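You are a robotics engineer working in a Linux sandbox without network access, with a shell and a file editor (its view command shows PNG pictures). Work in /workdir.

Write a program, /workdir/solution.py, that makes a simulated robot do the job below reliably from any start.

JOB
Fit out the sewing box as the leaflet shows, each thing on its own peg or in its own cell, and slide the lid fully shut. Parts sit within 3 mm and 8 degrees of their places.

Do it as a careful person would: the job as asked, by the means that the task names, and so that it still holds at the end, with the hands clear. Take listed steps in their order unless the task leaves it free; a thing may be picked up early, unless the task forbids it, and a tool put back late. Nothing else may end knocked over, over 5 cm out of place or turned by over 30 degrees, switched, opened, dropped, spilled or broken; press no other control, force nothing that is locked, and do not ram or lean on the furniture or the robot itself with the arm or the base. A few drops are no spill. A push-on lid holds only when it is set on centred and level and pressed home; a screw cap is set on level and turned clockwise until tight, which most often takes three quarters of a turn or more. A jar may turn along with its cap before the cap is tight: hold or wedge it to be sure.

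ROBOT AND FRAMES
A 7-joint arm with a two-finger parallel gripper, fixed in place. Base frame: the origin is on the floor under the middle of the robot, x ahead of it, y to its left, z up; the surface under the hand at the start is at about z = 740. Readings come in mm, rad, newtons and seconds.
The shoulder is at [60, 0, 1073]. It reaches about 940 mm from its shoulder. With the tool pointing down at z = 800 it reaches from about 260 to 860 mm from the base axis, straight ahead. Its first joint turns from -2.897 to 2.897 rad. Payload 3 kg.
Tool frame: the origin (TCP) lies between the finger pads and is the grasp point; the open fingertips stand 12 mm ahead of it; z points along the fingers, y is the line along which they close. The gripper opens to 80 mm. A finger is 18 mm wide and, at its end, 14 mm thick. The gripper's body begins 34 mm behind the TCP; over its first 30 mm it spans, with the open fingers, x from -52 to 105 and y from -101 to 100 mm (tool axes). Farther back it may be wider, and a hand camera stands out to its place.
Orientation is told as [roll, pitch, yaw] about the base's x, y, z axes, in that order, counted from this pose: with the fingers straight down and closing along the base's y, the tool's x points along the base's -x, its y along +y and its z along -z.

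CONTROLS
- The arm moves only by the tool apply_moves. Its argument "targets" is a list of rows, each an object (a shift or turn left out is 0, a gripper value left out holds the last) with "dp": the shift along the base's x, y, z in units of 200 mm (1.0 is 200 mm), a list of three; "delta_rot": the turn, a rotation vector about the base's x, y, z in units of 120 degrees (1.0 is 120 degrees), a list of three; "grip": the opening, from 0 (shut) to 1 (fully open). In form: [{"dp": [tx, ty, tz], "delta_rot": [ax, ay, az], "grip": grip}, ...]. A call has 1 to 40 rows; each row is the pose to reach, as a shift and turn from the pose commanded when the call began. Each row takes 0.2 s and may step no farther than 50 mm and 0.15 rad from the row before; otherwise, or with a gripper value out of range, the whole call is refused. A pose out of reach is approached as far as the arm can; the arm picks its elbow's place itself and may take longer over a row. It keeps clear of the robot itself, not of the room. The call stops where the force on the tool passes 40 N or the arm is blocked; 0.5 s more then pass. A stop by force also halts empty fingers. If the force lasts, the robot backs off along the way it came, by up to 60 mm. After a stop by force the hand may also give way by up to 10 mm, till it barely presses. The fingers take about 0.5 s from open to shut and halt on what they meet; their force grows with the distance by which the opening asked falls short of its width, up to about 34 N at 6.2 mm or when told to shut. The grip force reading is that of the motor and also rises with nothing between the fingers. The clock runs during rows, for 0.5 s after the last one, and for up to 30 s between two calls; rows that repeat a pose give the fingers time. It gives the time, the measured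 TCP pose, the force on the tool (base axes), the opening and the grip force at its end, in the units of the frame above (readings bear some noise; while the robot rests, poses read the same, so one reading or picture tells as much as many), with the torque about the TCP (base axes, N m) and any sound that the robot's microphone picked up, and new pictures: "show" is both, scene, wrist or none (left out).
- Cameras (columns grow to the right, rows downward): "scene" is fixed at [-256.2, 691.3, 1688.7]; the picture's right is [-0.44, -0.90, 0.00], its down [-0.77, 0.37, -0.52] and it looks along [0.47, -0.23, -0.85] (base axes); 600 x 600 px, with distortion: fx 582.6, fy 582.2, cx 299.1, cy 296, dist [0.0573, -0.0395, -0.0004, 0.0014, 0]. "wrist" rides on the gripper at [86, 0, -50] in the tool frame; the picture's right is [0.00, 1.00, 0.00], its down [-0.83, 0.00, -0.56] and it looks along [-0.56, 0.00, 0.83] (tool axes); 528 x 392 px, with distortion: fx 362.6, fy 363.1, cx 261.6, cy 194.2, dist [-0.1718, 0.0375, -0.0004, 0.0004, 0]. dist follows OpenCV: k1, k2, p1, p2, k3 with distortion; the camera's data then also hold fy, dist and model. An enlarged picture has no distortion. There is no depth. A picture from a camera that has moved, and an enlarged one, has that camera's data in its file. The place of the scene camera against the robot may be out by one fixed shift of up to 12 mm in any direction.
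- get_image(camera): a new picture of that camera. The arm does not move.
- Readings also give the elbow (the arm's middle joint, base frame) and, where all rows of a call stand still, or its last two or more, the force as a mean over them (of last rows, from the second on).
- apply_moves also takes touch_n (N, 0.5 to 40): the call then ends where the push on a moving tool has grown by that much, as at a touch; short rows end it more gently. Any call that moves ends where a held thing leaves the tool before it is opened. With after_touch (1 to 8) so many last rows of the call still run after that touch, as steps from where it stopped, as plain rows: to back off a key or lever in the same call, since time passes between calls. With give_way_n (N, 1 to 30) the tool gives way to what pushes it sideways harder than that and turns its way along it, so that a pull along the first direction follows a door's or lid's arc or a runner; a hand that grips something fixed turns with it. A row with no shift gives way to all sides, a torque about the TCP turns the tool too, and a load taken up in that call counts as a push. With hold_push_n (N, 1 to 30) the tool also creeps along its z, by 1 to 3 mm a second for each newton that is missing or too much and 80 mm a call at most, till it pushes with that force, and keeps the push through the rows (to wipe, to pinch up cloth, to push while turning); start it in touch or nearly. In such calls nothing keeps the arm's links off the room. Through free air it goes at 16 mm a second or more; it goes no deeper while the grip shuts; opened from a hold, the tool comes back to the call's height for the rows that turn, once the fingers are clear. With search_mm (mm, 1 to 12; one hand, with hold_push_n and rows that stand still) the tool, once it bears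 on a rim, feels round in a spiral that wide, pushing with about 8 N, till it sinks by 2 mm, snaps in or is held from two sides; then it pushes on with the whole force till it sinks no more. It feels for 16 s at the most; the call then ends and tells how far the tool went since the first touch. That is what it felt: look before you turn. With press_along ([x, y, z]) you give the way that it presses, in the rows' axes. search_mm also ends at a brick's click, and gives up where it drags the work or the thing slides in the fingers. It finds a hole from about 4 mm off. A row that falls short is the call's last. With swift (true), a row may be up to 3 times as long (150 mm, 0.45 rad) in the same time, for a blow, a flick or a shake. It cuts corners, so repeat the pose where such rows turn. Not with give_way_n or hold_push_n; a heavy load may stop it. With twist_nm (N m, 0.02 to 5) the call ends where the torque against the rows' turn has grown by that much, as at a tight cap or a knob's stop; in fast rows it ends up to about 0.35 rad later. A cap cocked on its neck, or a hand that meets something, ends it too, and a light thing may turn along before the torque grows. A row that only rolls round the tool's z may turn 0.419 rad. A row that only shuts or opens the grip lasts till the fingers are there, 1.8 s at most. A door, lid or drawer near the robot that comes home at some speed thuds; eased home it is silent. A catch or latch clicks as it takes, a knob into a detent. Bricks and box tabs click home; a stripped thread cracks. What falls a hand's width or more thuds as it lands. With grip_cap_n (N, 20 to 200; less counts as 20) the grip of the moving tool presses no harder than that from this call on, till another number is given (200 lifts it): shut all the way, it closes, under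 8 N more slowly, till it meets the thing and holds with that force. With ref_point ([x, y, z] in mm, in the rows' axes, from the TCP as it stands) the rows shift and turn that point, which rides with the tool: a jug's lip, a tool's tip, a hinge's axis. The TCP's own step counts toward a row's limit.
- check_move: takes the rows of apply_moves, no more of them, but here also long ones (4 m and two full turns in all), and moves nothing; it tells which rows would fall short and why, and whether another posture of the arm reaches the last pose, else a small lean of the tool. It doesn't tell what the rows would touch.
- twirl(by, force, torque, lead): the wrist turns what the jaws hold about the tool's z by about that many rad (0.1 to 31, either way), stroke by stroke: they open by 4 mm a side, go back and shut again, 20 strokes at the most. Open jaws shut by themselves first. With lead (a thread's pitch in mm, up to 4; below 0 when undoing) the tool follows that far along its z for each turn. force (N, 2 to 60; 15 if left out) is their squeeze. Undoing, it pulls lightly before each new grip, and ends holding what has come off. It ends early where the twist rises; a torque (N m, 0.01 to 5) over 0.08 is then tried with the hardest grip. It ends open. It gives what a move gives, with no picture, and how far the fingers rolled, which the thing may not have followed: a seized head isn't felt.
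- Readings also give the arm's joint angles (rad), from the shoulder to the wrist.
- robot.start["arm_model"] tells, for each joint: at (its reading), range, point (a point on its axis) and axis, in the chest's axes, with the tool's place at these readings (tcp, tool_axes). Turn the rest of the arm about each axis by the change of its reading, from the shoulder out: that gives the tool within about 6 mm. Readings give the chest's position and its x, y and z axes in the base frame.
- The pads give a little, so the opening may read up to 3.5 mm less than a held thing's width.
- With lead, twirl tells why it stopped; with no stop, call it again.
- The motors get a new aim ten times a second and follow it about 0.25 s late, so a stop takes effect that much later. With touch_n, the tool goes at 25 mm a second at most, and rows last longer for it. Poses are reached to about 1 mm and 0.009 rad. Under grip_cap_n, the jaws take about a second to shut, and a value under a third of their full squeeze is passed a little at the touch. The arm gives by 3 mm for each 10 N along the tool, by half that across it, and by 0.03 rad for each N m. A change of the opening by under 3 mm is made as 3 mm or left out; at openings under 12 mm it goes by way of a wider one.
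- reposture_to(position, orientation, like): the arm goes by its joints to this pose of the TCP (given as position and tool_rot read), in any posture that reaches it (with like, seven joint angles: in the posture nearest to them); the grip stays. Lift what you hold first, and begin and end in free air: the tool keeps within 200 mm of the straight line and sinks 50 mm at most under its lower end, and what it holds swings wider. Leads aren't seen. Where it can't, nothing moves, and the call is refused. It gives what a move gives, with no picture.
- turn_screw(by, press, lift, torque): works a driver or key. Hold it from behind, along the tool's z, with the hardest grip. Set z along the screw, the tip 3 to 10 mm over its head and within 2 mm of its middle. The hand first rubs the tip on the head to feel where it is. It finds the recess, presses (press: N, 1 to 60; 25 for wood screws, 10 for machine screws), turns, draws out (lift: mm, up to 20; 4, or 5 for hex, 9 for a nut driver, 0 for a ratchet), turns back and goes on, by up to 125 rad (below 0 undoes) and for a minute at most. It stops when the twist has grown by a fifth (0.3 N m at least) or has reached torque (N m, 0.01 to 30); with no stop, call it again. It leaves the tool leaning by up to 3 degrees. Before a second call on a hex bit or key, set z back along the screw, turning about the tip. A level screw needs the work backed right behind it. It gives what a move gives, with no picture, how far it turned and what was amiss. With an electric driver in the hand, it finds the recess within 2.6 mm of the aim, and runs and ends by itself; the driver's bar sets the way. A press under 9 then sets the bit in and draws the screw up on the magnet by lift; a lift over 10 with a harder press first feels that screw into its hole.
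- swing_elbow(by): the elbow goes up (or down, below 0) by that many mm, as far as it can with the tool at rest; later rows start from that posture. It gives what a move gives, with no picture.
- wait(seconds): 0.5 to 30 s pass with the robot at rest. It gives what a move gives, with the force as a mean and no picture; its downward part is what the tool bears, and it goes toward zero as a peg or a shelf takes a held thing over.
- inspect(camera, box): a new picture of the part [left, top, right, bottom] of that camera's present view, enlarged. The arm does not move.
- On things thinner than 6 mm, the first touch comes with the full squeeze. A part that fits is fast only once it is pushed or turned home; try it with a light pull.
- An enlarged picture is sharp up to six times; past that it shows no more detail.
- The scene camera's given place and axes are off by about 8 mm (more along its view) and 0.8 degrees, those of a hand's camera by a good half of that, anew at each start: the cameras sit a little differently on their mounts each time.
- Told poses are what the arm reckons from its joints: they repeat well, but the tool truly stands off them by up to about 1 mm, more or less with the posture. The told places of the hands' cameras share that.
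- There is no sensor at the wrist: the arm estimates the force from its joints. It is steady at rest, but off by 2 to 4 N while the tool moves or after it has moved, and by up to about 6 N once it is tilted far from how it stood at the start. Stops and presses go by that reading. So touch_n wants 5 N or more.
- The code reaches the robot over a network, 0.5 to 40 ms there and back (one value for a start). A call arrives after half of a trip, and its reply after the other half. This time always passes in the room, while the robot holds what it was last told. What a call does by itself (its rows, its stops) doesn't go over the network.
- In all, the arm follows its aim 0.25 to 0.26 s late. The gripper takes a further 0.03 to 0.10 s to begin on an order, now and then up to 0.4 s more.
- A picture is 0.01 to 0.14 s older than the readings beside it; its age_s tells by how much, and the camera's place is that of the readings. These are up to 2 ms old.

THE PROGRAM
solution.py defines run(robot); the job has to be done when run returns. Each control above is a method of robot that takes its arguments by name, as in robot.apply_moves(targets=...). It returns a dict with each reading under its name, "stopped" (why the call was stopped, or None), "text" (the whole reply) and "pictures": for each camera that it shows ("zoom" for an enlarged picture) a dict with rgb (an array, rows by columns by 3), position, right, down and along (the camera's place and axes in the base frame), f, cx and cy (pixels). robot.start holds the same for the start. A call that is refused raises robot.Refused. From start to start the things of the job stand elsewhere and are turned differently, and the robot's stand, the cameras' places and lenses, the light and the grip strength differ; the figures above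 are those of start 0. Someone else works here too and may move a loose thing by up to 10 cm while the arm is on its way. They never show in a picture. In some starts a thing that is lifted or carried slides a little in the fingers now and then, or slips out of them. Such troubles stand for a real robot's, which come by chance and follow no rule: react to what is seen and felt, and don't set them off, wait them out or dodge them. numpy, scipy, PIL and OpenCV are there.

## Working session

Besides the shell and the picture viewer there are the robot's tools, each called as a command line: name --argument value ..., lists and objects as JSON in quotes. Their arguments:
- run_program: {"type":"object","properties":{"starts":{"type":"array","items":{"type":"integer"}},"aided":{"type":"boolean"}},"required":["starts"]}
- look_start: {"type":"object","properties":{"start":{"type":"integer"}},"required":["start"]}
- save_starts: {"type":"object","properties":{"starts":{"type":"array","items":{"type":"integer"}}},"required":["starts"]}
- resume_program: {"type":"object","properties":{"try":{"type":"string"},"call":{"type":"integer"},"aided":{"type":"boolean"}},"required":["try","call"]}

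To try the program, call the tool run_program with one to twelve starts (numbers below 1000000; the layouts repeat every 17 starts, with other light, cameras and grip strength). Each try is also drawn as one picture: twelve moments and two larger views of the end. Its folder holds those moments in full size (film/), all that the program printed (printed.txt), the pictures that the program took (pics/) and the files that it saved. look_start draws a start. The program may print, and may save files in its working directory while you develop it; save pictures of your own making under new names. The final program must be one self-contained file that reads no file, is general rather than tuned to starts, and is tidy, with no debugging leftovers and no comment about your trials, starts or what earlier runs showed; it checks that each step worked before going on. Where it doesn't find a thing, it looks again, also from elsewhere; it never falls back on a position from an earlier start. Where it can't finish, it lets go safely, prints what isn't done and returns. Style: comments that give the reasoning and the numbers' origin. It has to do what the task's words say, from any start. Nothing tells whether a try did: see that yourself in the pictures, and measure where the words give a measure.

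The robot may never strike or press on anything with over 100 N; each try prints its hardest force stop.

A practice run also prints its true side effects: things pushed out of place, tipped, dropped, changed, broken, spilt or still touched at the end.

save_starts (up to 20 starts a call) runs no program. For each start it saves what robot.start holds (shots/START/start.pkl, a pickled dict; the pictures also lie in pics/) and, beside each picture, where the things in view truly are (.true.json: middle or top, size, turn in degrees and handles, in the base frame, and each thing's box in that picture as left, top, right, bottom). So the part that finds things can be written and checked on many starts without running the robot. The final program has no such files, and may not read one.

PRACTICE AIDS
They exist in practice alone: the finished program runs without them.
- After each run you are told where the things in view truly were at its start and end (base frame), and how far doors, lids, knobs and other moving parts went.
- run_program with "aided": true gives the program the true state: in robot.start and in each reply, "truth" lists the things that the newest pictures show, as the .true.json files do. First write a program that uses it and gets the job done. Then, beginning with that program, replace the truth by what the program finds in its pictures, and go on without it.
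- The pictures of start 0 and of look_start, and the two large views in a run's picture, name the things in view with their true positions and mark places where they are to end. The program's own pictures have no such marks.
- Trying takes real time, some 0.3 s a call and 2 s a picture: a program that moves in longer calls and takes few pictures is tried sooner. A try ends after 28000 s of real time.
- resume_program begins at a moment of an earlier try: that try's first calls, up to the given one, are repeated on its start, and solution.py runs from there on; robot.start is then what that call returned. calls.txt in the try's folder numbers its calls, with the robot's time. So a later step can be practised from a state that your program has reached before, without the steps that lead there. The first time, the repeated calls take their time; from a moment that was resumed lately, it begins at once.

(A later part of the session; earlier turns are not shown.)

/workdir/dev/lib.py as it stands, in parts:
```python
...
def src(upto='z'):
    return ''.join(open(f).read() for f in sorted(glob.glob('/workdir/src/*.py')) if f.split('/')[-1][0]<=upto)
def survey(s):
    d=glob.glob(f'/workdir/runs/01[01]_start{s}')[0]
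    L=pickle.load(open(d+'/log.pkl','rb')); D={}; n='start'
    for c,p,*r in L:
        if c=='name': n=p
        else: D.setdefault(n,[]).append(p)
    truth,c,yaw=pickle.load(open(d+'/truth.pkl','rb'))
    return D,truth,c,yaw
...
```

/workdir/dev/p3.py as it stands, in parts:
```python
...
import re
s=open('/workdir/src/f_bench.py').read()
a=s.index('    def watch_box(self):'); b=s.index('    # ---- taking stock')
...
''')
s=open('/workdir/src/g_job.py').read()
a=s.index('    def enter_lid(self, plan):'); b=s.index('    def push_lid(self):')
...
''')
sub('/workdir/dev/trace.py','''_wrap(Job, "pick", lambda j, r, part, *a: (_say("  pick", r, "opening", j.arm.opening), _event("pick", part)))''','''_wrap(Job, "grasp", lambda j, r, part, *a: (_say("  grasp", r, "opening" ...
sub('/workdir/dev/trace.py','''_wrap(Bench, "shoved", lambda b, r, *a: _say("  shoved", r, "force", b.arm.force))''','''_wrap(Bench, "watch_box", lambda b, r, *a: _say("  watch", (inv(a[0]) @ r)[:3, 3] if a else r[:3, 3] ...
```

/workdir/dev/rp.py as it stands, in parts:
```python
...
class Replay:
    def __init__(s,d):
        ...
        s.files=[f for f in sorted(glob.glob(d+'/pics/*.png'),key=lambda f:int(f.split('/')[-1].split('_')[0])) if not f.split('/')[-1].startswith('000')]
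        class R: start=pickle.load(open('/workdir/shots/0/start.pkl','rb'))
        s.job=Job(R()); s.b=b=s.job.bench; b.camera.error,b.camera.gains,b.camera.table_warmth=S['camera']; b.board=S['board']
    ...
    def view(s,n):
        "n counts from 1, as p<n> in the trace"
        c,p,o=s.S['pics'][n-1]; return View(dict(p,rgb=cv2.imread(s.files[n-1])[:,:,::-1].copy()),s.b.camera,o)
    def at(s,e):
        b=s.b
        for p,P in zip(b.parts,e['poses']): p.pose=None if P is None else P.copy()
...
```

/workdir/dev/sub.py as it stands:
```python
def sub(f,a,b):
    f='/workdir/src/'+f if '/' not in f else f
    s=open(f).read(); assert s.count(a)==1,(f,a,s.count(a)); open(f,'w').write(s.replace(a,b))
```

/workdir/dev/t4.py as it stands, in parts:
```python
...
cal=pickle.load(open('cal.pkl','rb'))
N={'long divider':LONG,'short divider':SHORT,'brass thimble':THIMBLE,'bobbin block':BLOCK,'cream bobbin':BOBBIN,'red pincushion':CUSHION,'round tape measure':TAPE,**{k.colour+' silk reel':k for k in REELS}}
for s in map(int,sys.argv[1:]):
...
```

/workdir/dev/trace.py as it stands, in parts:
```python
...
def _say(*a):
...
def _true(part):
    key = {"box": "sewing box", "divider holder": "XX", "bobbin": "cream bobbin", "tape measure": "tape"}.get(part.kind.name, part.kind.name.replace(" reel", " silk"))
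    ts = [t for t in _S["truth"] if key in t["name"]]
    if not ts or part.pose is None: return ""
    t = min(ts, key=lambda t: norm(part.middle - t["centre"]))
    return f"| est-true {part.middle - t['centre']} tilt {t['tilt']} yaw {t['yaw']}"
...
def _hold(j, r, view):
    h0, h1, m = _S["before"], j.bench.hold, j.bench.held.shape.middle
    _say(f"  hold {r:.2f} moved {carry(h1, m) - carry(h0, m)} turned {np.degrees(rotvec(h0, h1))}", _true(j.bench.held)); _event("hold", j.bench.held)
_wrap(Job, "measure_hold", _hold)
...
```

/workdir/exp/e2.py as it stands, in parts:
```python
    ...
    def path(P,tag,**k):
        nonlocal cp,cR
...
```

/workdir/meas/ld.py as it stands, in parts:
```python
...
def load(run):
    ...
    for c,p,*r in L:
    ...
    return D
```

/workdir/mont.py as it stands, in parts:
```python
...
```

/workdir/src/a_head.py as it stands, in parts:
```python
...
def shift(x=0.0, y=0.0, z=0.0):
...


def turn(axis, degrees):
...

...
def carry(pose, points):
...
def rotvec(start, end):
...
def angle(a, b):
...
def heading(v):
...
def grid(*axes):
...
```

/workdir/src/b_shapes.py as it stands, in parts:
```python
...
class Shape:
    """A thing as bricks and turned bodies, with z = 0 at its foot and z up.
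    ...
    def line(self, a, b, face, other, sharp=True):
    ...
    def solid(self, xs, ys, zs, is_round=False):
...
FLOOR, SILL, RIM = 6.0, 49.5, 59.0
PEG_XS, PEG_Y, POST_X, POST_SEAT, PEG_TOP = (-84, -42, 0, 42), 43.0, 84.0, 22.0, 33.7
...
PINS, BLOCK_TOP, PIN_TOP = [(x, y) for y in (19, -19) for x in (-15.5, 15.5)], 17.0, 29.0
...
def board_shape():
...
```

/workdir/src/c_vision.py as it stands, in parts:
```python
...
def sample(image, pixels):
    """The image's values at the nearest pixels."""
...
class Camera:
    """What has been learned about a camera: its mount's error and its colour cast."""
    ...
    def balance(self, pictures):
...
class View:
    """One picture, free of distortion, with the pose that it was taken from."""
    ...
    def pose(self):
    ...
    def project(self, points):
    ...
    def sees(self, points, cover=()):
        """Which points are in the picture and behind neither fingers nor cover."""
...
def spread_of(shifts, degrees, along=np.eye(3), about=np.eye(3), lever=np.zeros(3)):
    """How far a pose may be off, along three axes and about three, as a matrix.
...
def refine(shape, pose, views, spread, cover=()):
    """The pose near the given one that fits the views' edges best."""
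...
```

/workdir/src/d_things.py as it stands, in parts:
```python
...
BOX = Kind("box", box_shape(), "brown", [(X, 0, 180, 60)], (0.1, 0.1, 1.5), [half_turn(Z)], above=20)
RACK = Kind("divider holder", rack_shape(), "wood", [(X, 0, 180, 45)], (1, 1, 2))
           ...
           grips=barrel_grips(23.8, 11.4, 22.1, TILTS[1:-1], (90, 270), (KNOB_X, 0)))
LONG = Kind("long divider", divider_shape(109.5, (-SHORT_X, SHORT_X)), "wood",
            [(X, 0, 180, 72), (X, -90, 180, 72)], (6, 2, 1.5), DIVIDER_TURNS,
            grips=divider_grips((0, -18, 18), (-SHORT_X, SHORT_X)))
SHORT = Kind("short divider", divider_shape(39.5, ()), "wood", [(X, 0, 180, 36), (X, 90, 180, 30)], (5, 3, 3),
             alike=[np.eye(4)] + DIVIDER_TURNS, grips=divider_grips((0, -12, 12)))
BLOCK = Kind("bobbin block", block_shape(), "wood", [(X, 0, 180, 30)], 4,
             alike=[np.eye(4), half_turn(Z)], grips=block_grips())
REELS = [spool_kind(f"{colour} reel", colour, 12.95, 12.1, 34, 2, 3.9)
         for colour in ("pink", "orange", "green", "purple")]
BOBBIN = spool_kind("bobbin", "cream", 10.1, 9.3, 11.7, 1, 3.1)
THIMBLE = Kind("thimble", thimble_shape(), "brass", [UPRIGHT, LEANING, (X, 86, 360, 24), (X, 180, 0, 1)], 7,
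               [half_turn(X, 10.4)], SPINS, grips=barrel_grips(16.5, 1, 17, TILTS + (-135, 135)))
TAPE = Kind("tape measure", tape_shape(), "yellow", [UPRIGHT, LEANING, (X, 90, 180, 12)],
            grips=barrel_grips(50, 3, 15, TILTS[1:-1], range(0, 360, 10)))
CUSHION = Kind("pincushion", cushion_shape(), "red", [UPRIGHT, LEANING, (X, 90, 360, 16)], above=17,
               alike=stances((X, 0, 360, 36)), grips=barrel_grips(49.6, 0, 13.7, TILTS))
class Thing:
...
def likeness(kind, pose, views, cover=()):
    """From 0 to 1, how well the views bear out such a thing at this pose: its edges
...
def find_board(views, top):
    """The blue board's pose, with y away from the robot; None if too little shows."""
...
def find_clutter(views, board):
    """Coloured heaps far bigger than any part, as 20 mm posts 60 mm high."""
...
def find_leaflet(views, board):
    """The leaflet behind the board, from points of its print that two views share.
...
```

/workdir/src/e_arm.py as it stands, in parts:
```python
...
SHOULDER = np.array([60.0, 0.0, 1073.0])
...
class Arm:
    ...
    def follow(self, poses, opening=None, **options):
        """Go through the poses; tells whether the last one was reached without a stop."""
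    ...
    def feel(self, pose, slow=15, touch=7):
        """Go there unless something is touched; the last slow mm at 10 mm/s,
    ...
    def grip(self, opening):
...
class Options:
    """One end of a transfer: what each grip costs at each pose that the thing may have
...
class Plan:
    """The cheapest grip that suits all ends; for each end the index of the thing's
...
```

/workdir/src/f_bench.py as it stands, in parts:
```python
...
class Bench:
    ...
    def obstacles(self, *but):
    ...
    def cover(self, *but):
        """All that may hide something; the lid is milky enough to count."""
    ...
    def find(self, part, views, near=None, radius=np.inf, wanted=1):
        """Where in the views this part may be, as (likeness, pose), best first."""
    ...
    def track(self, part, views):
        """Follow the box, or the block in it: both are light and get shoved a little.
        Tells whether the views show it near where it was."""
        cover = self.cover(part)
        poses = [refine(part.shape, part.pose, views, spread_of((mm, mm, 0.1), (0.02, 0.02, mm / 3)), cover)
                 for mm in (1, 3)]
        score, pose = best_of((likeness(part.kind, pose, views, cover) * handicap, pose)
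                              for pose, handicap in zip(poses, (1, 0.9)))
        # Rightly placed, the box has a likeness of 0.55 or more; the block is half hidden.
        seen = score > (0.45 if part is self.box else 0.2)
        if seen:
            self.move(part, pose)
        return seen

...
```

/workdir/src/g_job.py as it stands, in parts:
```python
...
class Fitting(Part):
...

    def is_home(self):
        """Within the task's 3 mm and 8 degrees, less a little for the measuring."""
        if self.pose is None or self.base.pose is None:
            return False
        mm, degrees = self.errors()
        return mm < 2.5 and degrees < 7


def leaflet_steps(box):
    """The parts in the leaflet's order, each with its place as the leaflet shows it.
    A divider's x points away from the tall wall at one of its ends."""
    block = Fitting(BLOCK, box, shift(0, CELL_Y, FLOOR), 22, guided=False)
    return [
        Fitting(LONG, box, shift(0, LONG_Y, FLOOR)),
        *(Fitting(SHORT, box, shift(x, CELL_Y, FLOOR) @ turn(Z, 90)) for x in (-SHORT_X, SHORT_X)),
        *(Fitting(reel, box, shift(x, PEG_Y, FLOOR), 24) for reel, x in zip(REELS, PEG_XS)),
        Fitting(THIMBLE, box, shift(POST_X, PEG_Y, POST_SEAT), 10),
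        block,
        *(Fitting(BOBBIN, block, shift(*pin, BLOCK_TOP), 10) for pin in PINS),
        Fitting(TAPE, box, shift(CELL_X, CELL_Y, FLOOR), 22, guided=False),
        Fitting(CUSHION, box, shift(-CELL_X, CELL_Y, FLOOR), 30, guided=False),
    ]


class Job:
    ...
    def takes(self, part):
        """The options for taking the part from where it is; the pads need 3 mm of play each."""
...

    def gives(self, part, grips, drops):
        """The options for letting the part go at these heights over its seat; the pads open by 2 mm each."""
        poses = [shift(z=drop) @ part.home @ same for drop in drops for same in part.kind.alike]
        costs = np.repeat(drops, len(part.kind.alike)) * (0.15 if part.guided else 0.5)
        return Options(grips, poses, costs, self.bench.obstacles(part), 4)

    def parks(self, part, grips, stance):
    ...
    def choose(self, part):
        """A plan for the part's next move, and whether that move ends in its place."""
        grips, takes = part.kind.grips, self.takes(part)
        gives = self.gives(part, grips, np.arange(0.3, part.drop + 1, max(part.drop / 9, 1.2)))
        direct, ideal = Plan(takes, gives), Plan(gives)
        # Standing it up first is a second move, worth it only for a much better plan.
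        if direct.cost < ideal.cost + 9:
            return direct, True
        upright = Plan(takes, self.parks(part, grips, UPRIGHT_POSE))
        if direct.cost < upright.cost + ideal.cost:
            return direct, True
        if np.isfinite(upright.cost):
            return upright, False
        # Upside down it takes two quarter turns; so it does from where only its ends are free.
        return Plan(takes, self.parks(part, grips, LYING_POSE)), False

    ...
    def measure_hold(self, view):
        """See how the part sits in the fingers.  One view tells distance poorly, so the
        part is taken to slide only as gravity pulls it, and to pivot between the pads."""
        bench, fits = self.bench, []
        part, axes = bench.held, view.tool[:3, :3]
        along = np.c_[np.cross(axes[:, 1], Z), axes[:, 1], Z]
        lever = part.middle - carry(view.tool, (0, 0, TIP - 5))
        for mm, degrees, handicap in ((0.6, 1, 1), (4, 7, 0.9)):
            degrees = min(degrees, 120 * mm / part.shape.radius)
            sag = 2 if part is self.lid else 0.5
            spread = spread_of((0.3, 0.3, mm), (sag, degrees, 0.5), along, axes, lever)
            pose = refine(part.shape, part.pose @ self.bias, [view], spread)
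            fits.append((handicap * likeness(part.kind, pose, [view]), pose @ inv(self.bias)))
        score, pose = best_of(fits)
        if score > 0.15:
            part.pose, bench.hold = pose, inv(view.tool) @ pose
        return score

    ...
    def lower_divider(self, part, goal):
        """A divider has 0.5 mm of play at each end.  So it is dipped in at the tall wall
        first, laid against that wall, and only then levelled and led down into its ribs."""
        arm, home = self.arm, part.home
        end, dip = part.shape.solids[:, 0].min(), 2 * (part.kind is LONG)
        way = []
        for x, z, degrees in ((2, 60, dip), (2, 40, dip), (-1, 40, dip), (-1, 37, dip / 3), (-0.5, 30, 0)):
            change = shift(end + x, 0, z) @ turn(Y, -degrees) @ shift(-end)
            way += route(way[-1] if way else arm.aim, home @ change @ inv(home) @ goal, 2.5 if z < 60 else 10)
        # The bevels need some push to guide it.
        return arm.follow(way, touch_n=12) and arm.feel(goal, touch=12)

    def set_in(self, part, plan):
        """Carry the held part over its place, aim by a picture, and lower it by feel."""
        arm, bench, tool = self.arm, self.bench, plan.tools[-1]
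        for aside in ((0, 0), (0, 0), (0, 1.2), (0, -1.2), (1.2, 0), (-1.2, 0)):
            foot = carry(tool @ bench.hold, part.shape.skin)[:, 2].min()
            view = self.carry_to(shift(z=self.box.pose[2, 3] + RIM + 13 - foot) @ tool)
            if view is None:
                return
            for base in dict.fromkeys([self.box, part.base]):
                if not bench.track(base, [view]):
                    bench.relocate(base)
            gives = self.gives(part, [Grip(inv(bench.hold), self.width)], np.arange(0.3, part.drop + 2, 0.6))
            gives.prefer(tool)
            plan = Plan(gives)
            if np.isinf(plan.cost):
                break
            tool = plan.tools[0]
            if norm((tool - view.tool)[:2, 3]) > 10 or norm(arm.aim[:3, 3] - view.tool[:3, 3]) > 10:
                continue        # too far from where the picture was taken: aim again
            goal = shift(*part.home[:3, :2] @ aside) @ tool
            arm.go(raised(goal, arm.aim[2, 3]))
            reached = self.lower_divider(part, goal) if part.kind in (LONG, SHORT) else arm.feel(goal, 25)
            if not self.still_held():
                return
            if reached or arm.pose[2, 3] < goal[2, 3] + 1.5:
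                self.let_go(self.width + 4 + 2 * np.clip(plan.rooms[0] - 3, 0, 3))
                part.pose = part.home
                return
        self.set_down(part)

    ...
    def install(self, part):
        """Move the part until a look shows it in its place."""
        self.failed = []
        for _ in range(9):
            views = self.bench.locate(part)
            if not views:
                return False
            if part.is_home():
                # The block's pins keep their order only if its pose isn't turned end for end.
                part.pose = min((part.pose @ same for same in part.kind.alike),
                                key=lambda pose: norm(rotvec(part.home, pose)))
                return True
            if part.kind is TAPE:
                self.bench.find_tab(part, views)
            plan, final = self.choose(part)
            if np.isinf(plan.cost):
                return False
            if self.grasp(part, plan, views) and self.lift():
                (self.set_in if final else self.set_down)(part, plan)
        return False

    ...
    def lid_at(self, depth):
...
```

```bash
cd /workdir/dev && cat > v4.py <<'E'
from lib import *
import cv2
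exec(src('d'))
cal=pickle.load(open('cal.pkl','rb')); ims=[]; out={}
for s in range(17,34):
    D,truth,c,yaw=survey(s); cam=Camera(); cam.balance(D['survey'])
    V=[View(p,cam,80) for p in D['survey']]; cam.error,B=cal[s]
    board=find_board(V,B[2,3]); L=find_leaflet(V[4:],board); T=L[0].pose
    out[s]=(board,T,[(t.shape.solids,t.pose) for t in find_clutter(V,board)])
    print(s%17,(inv(board)@T)[:2,3],round(heading((inv(board)@T)[:3,0]),1),end=' | ')
    G=grid(np.arange(120,-10,-1.5),np.arange(-240,240,1.5)); P=carry(T,np.c_[G[:,1],0*G[:,0],G[:,0]])
    acc=np.zeros((len(P),3)); w=np.zeros(len(P))
    for v in V[4:]:
        ok=v.sees(P); acc+=sample(v.rgb,v.project(P))*ok[:,None]; w+=ok
    im=(acc/np.maximum(w,1)[:,None]).astype(np.uint8).reshape(-1,320,3)[:,:,::-1].copy(); im[::3,[20,300]]=(0,0,255); ims.append(im)
pickle.dump(out,open('leaf.pkl','wb'))
ims.append(0*ims[0]); cv2.imwrite('/workdir/v/a.png',np.vstack([np.hstack(ims[i:i+3]) for i in range(0,18,3)]))
E
OMP_NUM_THREADS=1 timeout 500 python3 v4.py
```

```text
0 [-48.39 221.32] -2.5 | 1 [ 74.59 242.39] -4.0 | 2 [-54.   241.82] 4.0 | 3 [-34.91 239.31] -0.5 | 4 [ 73.69 262.99] -3.5 | 5 [ 61.5  273.31] 2.0 | 6 [-26.75 269.73] 4.5 | 7 [-54.13 268.54] 3.0 | 8 [-58.58 252.69] 2.5 | 9 [-66.48 254.14] -2.5 | 10 [ 25.78 274.19] 7.0 | 11 [ 64.38 233.51] -3.5 | 12 [-65.42 258.92] 13.0 | 13 [-20.52 258.68] 1.0 | 14 [  7.23 256.9 ] -1.5 | 15 [ 30.5 241. ] 0.0 | 16 [ 49.45 276.73] -8.5 | 
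```

View /workdir/v/a.png

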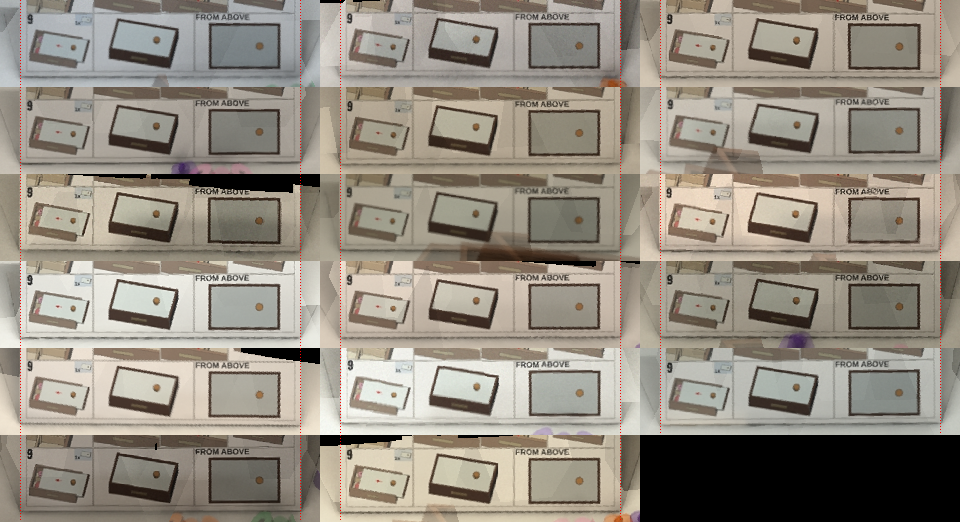

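```bash
cd /workdir && python3 - <<'E'
import sys; sys.path.insert(0,'dev')
from sub import sub
g='g_job.py'
sub(g,'''    def is_home(self):''','''    def settle(self):
        """Once home it rests level on its seat: keep only the measured shift and heading.
        Of the poses that look alike the nearest counts, so the block's pins keep their order."""
        home = self.home
        off = min((inv(home) @ self.pose @ same for same in self.kind.alike), key=lambda p: -np.trace(p))
        self.pose = home @ shift(*off[:2, 3]) @ turn(Z, heading(off[:3, 0]))

    def is_home(self):''')
sub(g,'''                # The block's pins keep their order only if its pose isn't turned end for end.
                part.pose = min((part.pose @ same for same in part.kind.alike),
                                key=lambda pose: norm(rotvec(part.home, pose)))
''','''                part.settle()
''')
sub(g,'''    def gives(self, part, grips, drops):
        """The options for letting the part go at these heights over its seat; the pads open by 2 mm each."""
        poses = [shift(z=drop) @ part.home @ same for drop in drops for same in part.kind.alike]
        costs = np.repeat(drops, len(part.kind.alike)) * (0.15 if part.guided else 0.5)
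        return Options(grips, poses, costs, self.bench.obstacles(part), 4)
''','''    def gives(self, part, grips, count):
        """The options for letting the part go at count heights over its seat; the pads open by 2 mm each."""
        drops = 0.3 + np.r_[np.linspace(0, part.drop, count * bool(part.drop) or 1), part.drop + np.r_[0.7, 1.5, 3]]
        poses = [shift(z=drop) @ part.home @ same for drop in drops for same in part.kind.alike]
        costs = drops * (0.15 if part.guided else 0.5) + 6 * np.maximum(drops - 0.3 - part.drop, 0)
        return Options(grips, poses, np.repeat(costs, len(part.kind.alike)), self.bench.obstacles(part), 4)
''')
sub(g,"gives = self.gives(part, grips, np.arange(0.3, part.drop + 1, max(part.drop / 9, 1.2)))","gives = self.gives(part, grips, 9)")
sub(g,"self.width)], np.arange(0.3, part.drop + 2, 0.6))","self.width)], 30)")
sub(g,"        if direct.cost < ideal.cost + 9:","        if direct.cost <= ideal.cost + 9:")
sub(g,"((0.6, 1, 1), (4, 7, 0.9))","((0.6, 1, 1), (4, 7, 0.8))")
sub(g,"""        # The bevels need some push to guide it.
        return arm.follow(way, touch_n=12) and arm.feel(goal, touch=12)
""","""        # The bevels need some push to guide it; it is down when it meets the floor.
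        if arm.follow(way, touch_n=12):
            arm.feel(shift(z=-2) @ goal, touch=12)
""")
sub(g,"""            reached = self.lower_divider(part, goal) if part.kind in (LONG, SHORT) else arm.feel(goal, 25)
""","""            if part.kind in (LONG, SHORT):
                self.lower_divider(part, goal)
                reached = arm.pose[2, 3] < goal[2, 3] + 8
            else:
                reached = arm.feel(goal, 25) or arm.pose[2, 3] < goal[2, 3] + 1.5
""")
sub(g,"            if reached or arm.pose[2, 3] < goal[2, 3] + 1.5:\n","            if reached:\n")
sub(g,"shift(*pin, BLOCK_TOP), 10)","shift(*pin, BLOCK_TOP), 9.5)")
sub(g,"shift(x, PEG_Y, FLOOR), 24)","shift(x, PEG_Y, FLOOR), 23.5)")
sub('f_bench.py',"spread_of((mm, mm, 0.1), (0.02, 0.02, mm / 3)), cover)\n                 for mm in (1, 3)]","spread_of((mm, mm, 0.4), (0.02, 0.02, mm / 3)), cover)\n                 for mm in (1.2, 3)]")
sub('dev/trace.py'.replace('dev/','/workdir/dev/'),'''    _say(f"  hold {r:.2f} moved {carry(h1, m) - carry(h0, m)} turned {np.degrees(rotvec(h0, h1))}", _true(j.bench.held))''','''    _say(f"  hold {r:.2f} moved {view.tool[:3, :3] @ (carry(h1, m) - carry(h0, m))} turned {np.degrees(rotvec(h0, h1))} w {j.arm.opening}", _true(j.bench.held))''')
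E
cd dev && cat > v5.py <<'E'
from rp import *
for run in ('015_start0','015_start1'):
  R=Replay(run); b=R.b
  for e in R.ev:
    if e["name"]=="hold" and b.held is not b.lid:
        R.at(e); v=R.view(e['pic']); c=b.cover(b.box)
        o=[]
        for mm,z in ((1,.1),(1.2,.4),(3,.4)):
            P=refine(BOX.shape,b.box.pose,[v],spread_of((mm,mm,z),(.02,.02,mm/3)),c); o.append(f"{likeness(BOX,P,[v],c):.2f} {(P-b.box.pose)[:3,3].round(1)}")
        if o[0][:4]!='0.00': print(e['pic'],b.held.kind.name[:6],*o)
E
OMP_NUM_THREADS=1 timeout 300 python3 v5.py
```

```text
20 long d 0.82 [-0.2 -0.4  0.2] 0.82 [-0.2 -0.4  0.2] 0.82 [-0.2 -0.4  0.2]
26 short  0.62 [ 0.   0.3 -0.1] 0.62 [ 0.   0.4 -0.2] 0.62 [ 0.   0.4 -0.2]
32 short  0.50 [ 0.3  0.5 -0.1] 0.51 [ 0.4  0.5 -0.3] 0.51 [ 0.4  0.5 -0.3]
38 pink r 0.70 [ 0.2 -0.1  0.1] 0.70 [ 0.2 -0.3  0.3] 0.70 [ 0.2 -0.3  0.3]
44 orange 0.62 [0.2 0.2 0. ] 0.62 [0.2 0.1 0.1] 0.61 [0.2 0.1 0.1]
50 green  0.65 [-0.3  0.1 -0.1] 0.67 [-0.   0.1 -0.3] 0.67 [-0.   0.1 -0.3]
56 purple 0.68 [ 0.1  0.1 -0. ] 0.68 [ 0.1  0.1 -0. ] 0.68 [ 0.1  0.1 -0. ]
62 thimbl 0.58 [ 0.1  0.1 -0. ] 0.58 [ 0.1  0.1 -0.1] 0.58 [ 0.1  0.1 -0.1]
68 bobbin 0.55 [-0.1 -0.1 -0. ] 0.56 [-0.1 -0.1 -0.1] 0.56 [ 0.2  0.1 -0.2]
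74 bobbin 0.67 [ 0.  -0.1  0.1] 0.67 [ 0.  -0.1  0.2] 0.67 [ 0.  -0.1  0.2]
80 bobbin 0.66 [-0.  -0.   0.1] 0.65 [-0.1  0.   0.2] 0.65 [-0.1  0.   0.2]
122 bobbin 0.57 [ 0.6  0.6 -0.1] 0.61 [ 1.   0.5 -0.3] 0.61 [ 1.   0.5 -0.4]
131 tape m 0.64 [ 0.4 -0.   0. ] 0.64 [ 0.4 -0.   0. ] 0.64 [ 0.4 -0.   0. ]
137 pincus 0.60 [0.1 0.2 0.3] 0.61 [0.3 0.1 0.6] 0.61 [0.3 0.1 0.6]
146 bobbin 0.55 [-0.1  0.4 -0.1] 0.53 [-0.2  0.6 -0.2] 0.53 [-0.2  0.7 -0.2]
20 long d 0.71 [ 0.  -0.   0.1] 0.71 [ 0.  -0.1  0.2] 0.71 [ 0.  -0.1  0.2]
26 short  0.65 [ 0.2  0.4 -0.1] 0.65 [ 0.2  0.4 -0.1] 0.65 [ 0.2  0.4 -0.1]
32 short  0.58 [0.1 0.4 0.3] 0.59 [-0.1  0.4  0.6] 0.59 [-0.1  0.4  0.6]
33 short  0.59 [-0.4 -0.7  0. ] 0.59 [-0.5 -0.7  0.1] 0.59 [-0.5 -0.8  0.1]
34 short  0.61 [-0.2 -0.7 -0.1] 0.61 [-0.1 -0.7 -0.1] 0.61 [-0.1 -0.7 -0.1]
35 short  0.60 [-0.6  0.  -0.1] 0.61 [-0.6  0.  -0.2] 0.61 [-0.6  0.  -0.2]
36 short  0.64 [ 0.5 -1.2  0.1] 0.64 [ 0.4 -1.2  0.2] 0.64 [ 0.4 -1.2  0.2]
37 short  0.59 [1.1 0.3 0. ] 0.59 [1.  0.3 0.1] 0.59 [1.  0.3 0.1]
42 short  0.61 [-0.8 -0.5  0.1] 0.61 [-0.8 -0.5  0.2] 0.61 [-0.8 -0.5  0.2]
48 pink r 0.66 [-0.2  0.   0.1] 0.67 [-0.3 -0.1  0.2] 0.66 [-0.3 -0.1  0.2]
58 purple 0.67 [-0.1  0.1 -0.1] 0.68 [ 0.   0.1 -0.2] 0.68 [ 0.   0.1 -0.2]
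64 thimbl 0.68 [ 0.3 -0.   0.1] 0.68 [ 0.2 -0.1  0.2] 0.68 [ 0.2 -0.1  0.2]
70 bobbin 0.66 [ 0.  -0.2  0.1] 0.66 [-0.  -0.2  0.1] 0.66 [-0.  -0.2  0.1]
76 bobbin 0.71 [ 0.1 -0.3 -0.2] 0.71 [ 0.1 -0.2 -0.3] 0.71 [ 0.1 -0.2 -0.3]
82 bobbin 0.72 [-0.3  0.4  0.1] 0.72 [-0.3  0.4  0.2] 0.72 [-0.3  0.4  0.2]
88 bobbin 0.63 [-0.4  0.2 -0.1] 0.63 [-0.4  0.2 -0.1] 0.63 [-0.4  0.2 -0.1]
98 bobbin 0.42 [1.4 0.6 0. ] 0.58 [-0.   0.7  1.4] 0.58 [-0.   0.7  1.4]
101 bobbin 0.55 [0.7 0.3 0.1] 0.58 [0.5 0.2 0.3] 0.58 [0.5 0.2 0.3]
110 tape m 0.49 [-0.1  0.4  0.1] 0.52 [-0.1  0.4  0.5] 0.52 [-0.1  0.4  0.5]
116 pincus 0.59 [ 0.1 -0.4  0.2] 0.60 [ 0.3 -0.5  0.4] 0.60 [ 0.3 -0.5  0.4]
```

```bash
cd /workdir/dev && cat > w1.py <<'E'
# cache found poses per layout
from lib import *
exec(src('z'))
cal=pickle.load(open('cal.pkl','rb')); leaf=pickle.load(open('leaf.pkl','rb'))
N={'long divider':LONG,'short divider':SHORT,'brass thimble':THIMBLE,'bobbin block':BLOCK,'cream bobbin':BOBBIN,'red pincushion':CUSHION,'round tape measure':TAPE,**{k.colour+' silk reel':k for k in REELS}}
class R: start=pickle.load(open('/workdir/shots/0/start.pkl','rb'))
for s in map(int,sys.argv[1:]):
    D,truth,c,yaw=survey(s); j=Job(R()); b=j.bench; b.camera.balance(D['survey']); b.camera.error,b.box.pose=cal[s]
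    V=[View(p,b.camera,80) for p in D['survey']]; b.board=leaf[s][0]
    b.leaflet,b.clutter=[Thing(Shape(1).solid((-214,214),(-2,150),(0,315)),leaf[s][1])],find_clutter(V,b.board)
    off=b.box.pose[:3,3]-[*truth[0]['centre'][:2],749]; line=[]
    for kind in sorted({p.kind for p in b.parts[1:]},key=lambda k:(k is not RACK,-k.shape.radius,k.name)):
        parts=[p for p in b.parts if p.kind is kind]
        for p,(sc,P) in zip(parts,b.find(parts[0],V,wanted=len(parts))):
            p.pose=P; tr=[t for t in truth if N.get(t['name']) is kind]
            if tr:
                t=min(tr,key=lambda t:norm(p.middle-off-t['centre'])); d=norm(p.middle-off-t['centre']); tl=angle(P[:3,2],Z)
                if kind in REELS+[BOBBIN,SHORT]: tl=min(tl,180-tl)
                if d>3 or abs(tl-t['tilt'])>6 or sc<.42: line.append(f"{kind.name} {sc:.2f} d{d:.0f} tilt{tl:.0f}/{t['tilt']}")
        line+=[kind.name+' MISSING' for p in parts if p.pose is None]
    print(s%17,line,flush=True); pickle.dump([p.pose for p in b.parts],open(f'poses{s%17}.pkl','wb'))
E
export OMP_NUM_THREADS=1; (timeout 560 python3 w1.py 17 19 21 23 25 27 29 31 33 > o1.txt 2>&1 &) ; timeout 560 python3 w1.py 18 20 22 24 26 28 30 32; sleep 30; cat o1.txt
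```

```text
1 ['pincushion 0.45 d4 tilt11/0']
3 ['pincushion 0.52 d1 tilt7/0']
5 ['pincushion 0.42 d4 tilt15/0', 'thimble 0.61 d3 tilt6/0']
7 ['short divider 0.39 d1 tilt0/0', 'pincushion 0.46 d2 tilt9/0', 'bobbin 0.35 d0 tilt36/36', 'bobbin 0.28 d8 tilt28/36']
9 ['pincushion 0.70 d2 tilt7/0', 'bobbin 0.72 d2 tilt10/0']
11 []
13 ['bobbin block 0.52 d3 tilt0/0', 'short divider 0.39 d1 tilt0/0', 'pincushion 0.54 d4 tilt4/0', 'bobbin 0.23 d3 tilt23/90']
15 []
0 ['long divider 0.52 d7 tilt0/0', 'short divider 0.41 d1 tilt0/0']
2 ['bobbin 0.36 d1 tilt90/90']
4 ['pincushion 0.64 d7 tilt12/0', 'bobbin 0.36 d1 tilt90/90']
6 ['thimble 0.35 d6 tilt19/95', 'bobbin 0.31 d5 tilt90/90']
8 ['short divider 0.38 d89 tilt0/0', 'pincushion 0.40 d3 tilt9/16', 'green reel 0.47 d8 tilt85/90', 'orange reel 0.53 d5 tilt4/0', 'pink reel 0.53 d5 tilt0/0', 'purple reel 0.51 d5 tilt90/90', 'thimble 0.53 d5 tilt0/0', 'bobbin 0.36 d2 tilt40/38', 'bobbin 0.26 d215 tilt82/90']
10 ['bobbin 0.27 d5 tilt24/44']
12 ['long divider 0.54 d3 tilt11/11', 'pincushion 0.48 d15 tilt18/21', 'thimble 0.55 d6 tilt10/180']
14 ['pincushion 0.51 d3 tilt0/15', 'tape measure 0.39 d1 tilt0/18']
16 ['pincushion 0.61 d6 tilt21/0', 'tape measure 0.40 d2 tilt0/23', 'bobbin 0.21 d122 tilt90/0']
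```

```bash
cd /workdir/dev && cat > w2.py <<'E'
from lib import *
exec(src('z'))
leaf=pickle.load(open('leaf.pkl','rb'))
class R: start=pickle.load(open('/workdir/shots/0/start.pkl','rb'))
def setup(L):
    s=17+L; j=Job(R()); b=j.bench; b.board=leaf[s][0]
    def mk(sol,pose):
        sh=Shape(1); sh.solids=sol; return Thing(sh,pose)
    b.leaflet,b.clutter=[Thing(Shape(1).solid((-214,214),(-2,150),(0,315)),leaf[s][1])],[mk(*t) for t in leaf[s][2]]
    b.ground=[Thing(board_shape(),b.board),Thing(Shape(1).solid((-900,900),(-600,600),(-200,0)),b.board)]
    for p,P in zip(b.parts,pickle.load(open(f'poses{L}.pkl','rb'))): p.pose=P
    return j,b
if __name__=='__main__':
  for L in map(int,sys.argv[1:]):
    j,b=setup(L); line=[]; t0=time.time()
    for p in j.steps:
        txt=p.kind.name[:3]+(f'({angle(p.pose[:3,2],Z):.0f})' if abs(p.pose[2,2])<.98 else '')
        for i in range(4):
            plan,final=j.choose(p); txt+=f" {'' if final else 'P'}{plan.cost:.0f}"+(f"[{plan.rooms[0]:.1f}]" if plan.rooms[0]<2.5 else '')
            if final or np.isinf(plan.cost): break
            p.pose=plan.tools[-1]@inv(plan.grip.pose)
        p.pose=p.home; line.append(txt)
    line.append(f'lid {Plan(j.takes(j.lid),j.lid_at(-20),j.lid_at(130)).cost:.0f}')
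    print(L,f'{time.time()-t0:.0f}s','|'.join(line),flush=True)
E
export OMP_NUM_THREADS=1; (timeout 560 python3 w2.py 0 2 4 6 8 10 12 14 16 > o1.txt 2>&1 &) ; timeout 560 python3 w2.py 1 3 5 7 9 11 13 15; sleep 30; cat o1.txt
```

```text
1 20s lon 1|sho 0|sho 0|pin 12|ora(90) Pinf[0.0]|gre Pinf[-67.6]|pur 3|thi 10|bob 11|bob 14|bob 14|bob P15[1.2] 16|bob 16|tap 21|pin 20|lid 0
3 17s lon 1|sho 0|sho 0|pin 12|ora 4|gre 5|pur(90) Pinf[0.0]|thi 10|bob 11|bob 15|bob 15|bob 16|bob 16|tap 21|pin 23|lid 0
5 17s lon 1|sho 0|sho 0|pin 12|ora(90) P21[1.3] 3|gre 3|pur 3|thi 12|bob 11|bob 15|bob 15|bob 16|bob 16|tap 21|pin(15) 23|lid 0
7 15s lon P7 3|sho 1|sho 0|pin 15|ora 5|gre 4|pur 4|thi Pinf[-19.7]|bob 11|bob 14|bob 14|bob(36) 21|bob(28) P24[0.7] 16|tap(25) 30|pin 25|lid 1
9 17s lon 2|sho 0|sho 0|pin 12|ora 3|gre 7|pur 4|thi 10|bob 11|bob 15|bob 15|bob 17|bob P10[2.0] 16|tap 21|pin 20|lid 0
11 15s lon 3|sho 1|sho 0|pin 12|ora(90) Pinf[0.0]|gre 3|pur(90) Pinf[0.0]|thi 11|bob 11|bob 14|bob 15|bob 16|bob 16|tap(17) 20|pin 21|lid 0
13 15s lon 3|sho 0|sho 0|pin 12|ora 4|gre 11|pur 6|thi 13|bob 11|bob 14|bob 15|bob 17|bob(23) P14[1.6] 16|tap 20|pin 20|lid 0
15 14s lon 3|sho 0|sho 0|pin 12|ora 3|gre 3|pur 8|thi 10|bob 11|bob 15|bob 15|bob 16|bob 16|tap(17) 26|pin 21|lid 2
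0 18s lon 5|sho 0|sho 0|pin 12|ora 3|gre 3|pur 3|thi 12|bob 11|bob 14|bob 14|bob 16|bob 16|tap 21|pin 22|lid 0
2 19s lon 1|sho 0|sho 0|pin 12|ora 7|gre 3|pur 4|thi 15|bob 11|bob 15|bob 15|bob 16|bob(90) P5 P2 P2 P2|tap 21|pin 22|lid 0
4 21s lon 1|sho 0|sho 0|pin 12|ora 3|gre 4|pur Pinf[-36.1]|thi 10|bob 11|bob 15|bob 15|bob 16|bob(90) P6 P2 P2 P2|tap 21|pin(12) 20|lid 0
6 21s lon(90) Pinf[0.0]|sho 0|sho 0|pin 13|ora 5|gre 4|pur P11 3|thi(19) 11|bob 11|bob 15|bob 15|bob 16|bob(90) P3 P2 P2 P2|tap 21|pin 22|lid 0
8 21s lon P15 1|sho 0|sho 9[2.0]|pin 12|ora 3|gre(85) P15[1.9] 3|pur(90) P6 P11 3|thi 11|bob 11|bob 15|bob 14|bob(40) 21|bob(82) P12 16|tap 21|pin 20|lid 0
10 17s lon 5|sho 0|sho 0|pin 12|ora(90) P7 P9 3|gre 3|pur 10|thi 11|bob 11|bob 15|bob 15|bob 16|bob(24) 18|tap 21|pin 22|lid 2
12 13s lon Pinf[0.0]|sho 0|sho 0|pin 12|ora 3|gre 3|pur 10|thi 13|bob 11|bob 14|bob 14|bob 16|bob 16|tap 21|pin(18) 19|lid 0
14 13s lon 6|sho 0|sho 0|pin 12|ora(90) Pinf[0.0]|gre 3|pur 9|thi 14|bob 11|bob 15|bob 15|bob 16|bob 16|tap 22|pin 20|lid 0
16 10s lon 5|sho 0|sho 0|pin 17|ora(90) Pinf[0.0]|gre 4|pur(90) Pinf[0.0]|thi 12|bob 11|bob 15|bob 15|bob 16|bob(90) Pinf|tap 21|pin(21) 25|lid 0
```

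```bash
cd /workdir/dev && cat > w3.py <<'E'
from w2 import *
import cv2
def plan_view(j,b,marks=()):
    S=.55; W,H=int(1100*S),int(760*S); im=np.full((H,W,3),255,np.uint8); F=inv(b.board)
    def px(P): q=carry(F,P); return np.round(np.c_[(q[:,0]+550)*S,(460-q[:,1])*S]).astype(int)
    cv2.polylines(im,[px(carry(b.board,[(-360,-185,0),(360,-185,0),(360,185,0),(-360,185,0)]))],True,(200,120,0))
    T=b.leaflet[0].pose; cv2.polylines(im,[px(carry(T,[(-214,0,0),(214,0,0),(214,0,315),(-214,0,315)]))],True,(0,0,0))
    for t in b.clutter:
        for s in t.shape.solids: cv2.circle(im,tuple(px(carry(t.pose,[(s[:3]+s[3:6])/2]))[0]),4,(200,200,255),-1)
    col={'pink':(200,100,255),'orange':(0,120,255),'green':(0,160,0),'purple':(160,0,120),'red':(0,0,255),'yellow':(0,200,200)}
    for p in b.parts:
        if p.pose is None: continue
        for u in px(carry(p.pose,p.shape.edges[:,:3])): cv2.circle(im,tuple(u),0,col.get(p.kind.colour,(60,90,120)),-1)
    for r in (300,800): cv2.circle(im,tuple(px(SHOULDER[None])[0]),int(r*S),(210,210,210))
    return im
if __name__=='__main__':
    ims=[]
    for L in map(int,sys.argv[1:]):
        j,b=setup(L); im=plan_view(j,b); cv2.putText(im,str(L),(5,25),0,.9,(0,0,0)); ims.append(im)
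    while len(ims)%3: ims.append(ims[0]*0)
    cv2.imwrite('/workdir/v/a.png',np.vstack([np.hstack(ims[i:i+3]) for i in range(0,len(ims),3)]))
E
OMP_NUM_THREADS=1 timeout 100 python3 w3.py 1 3 4 6 7 11 12 14 16
```

```text
(no output)
```

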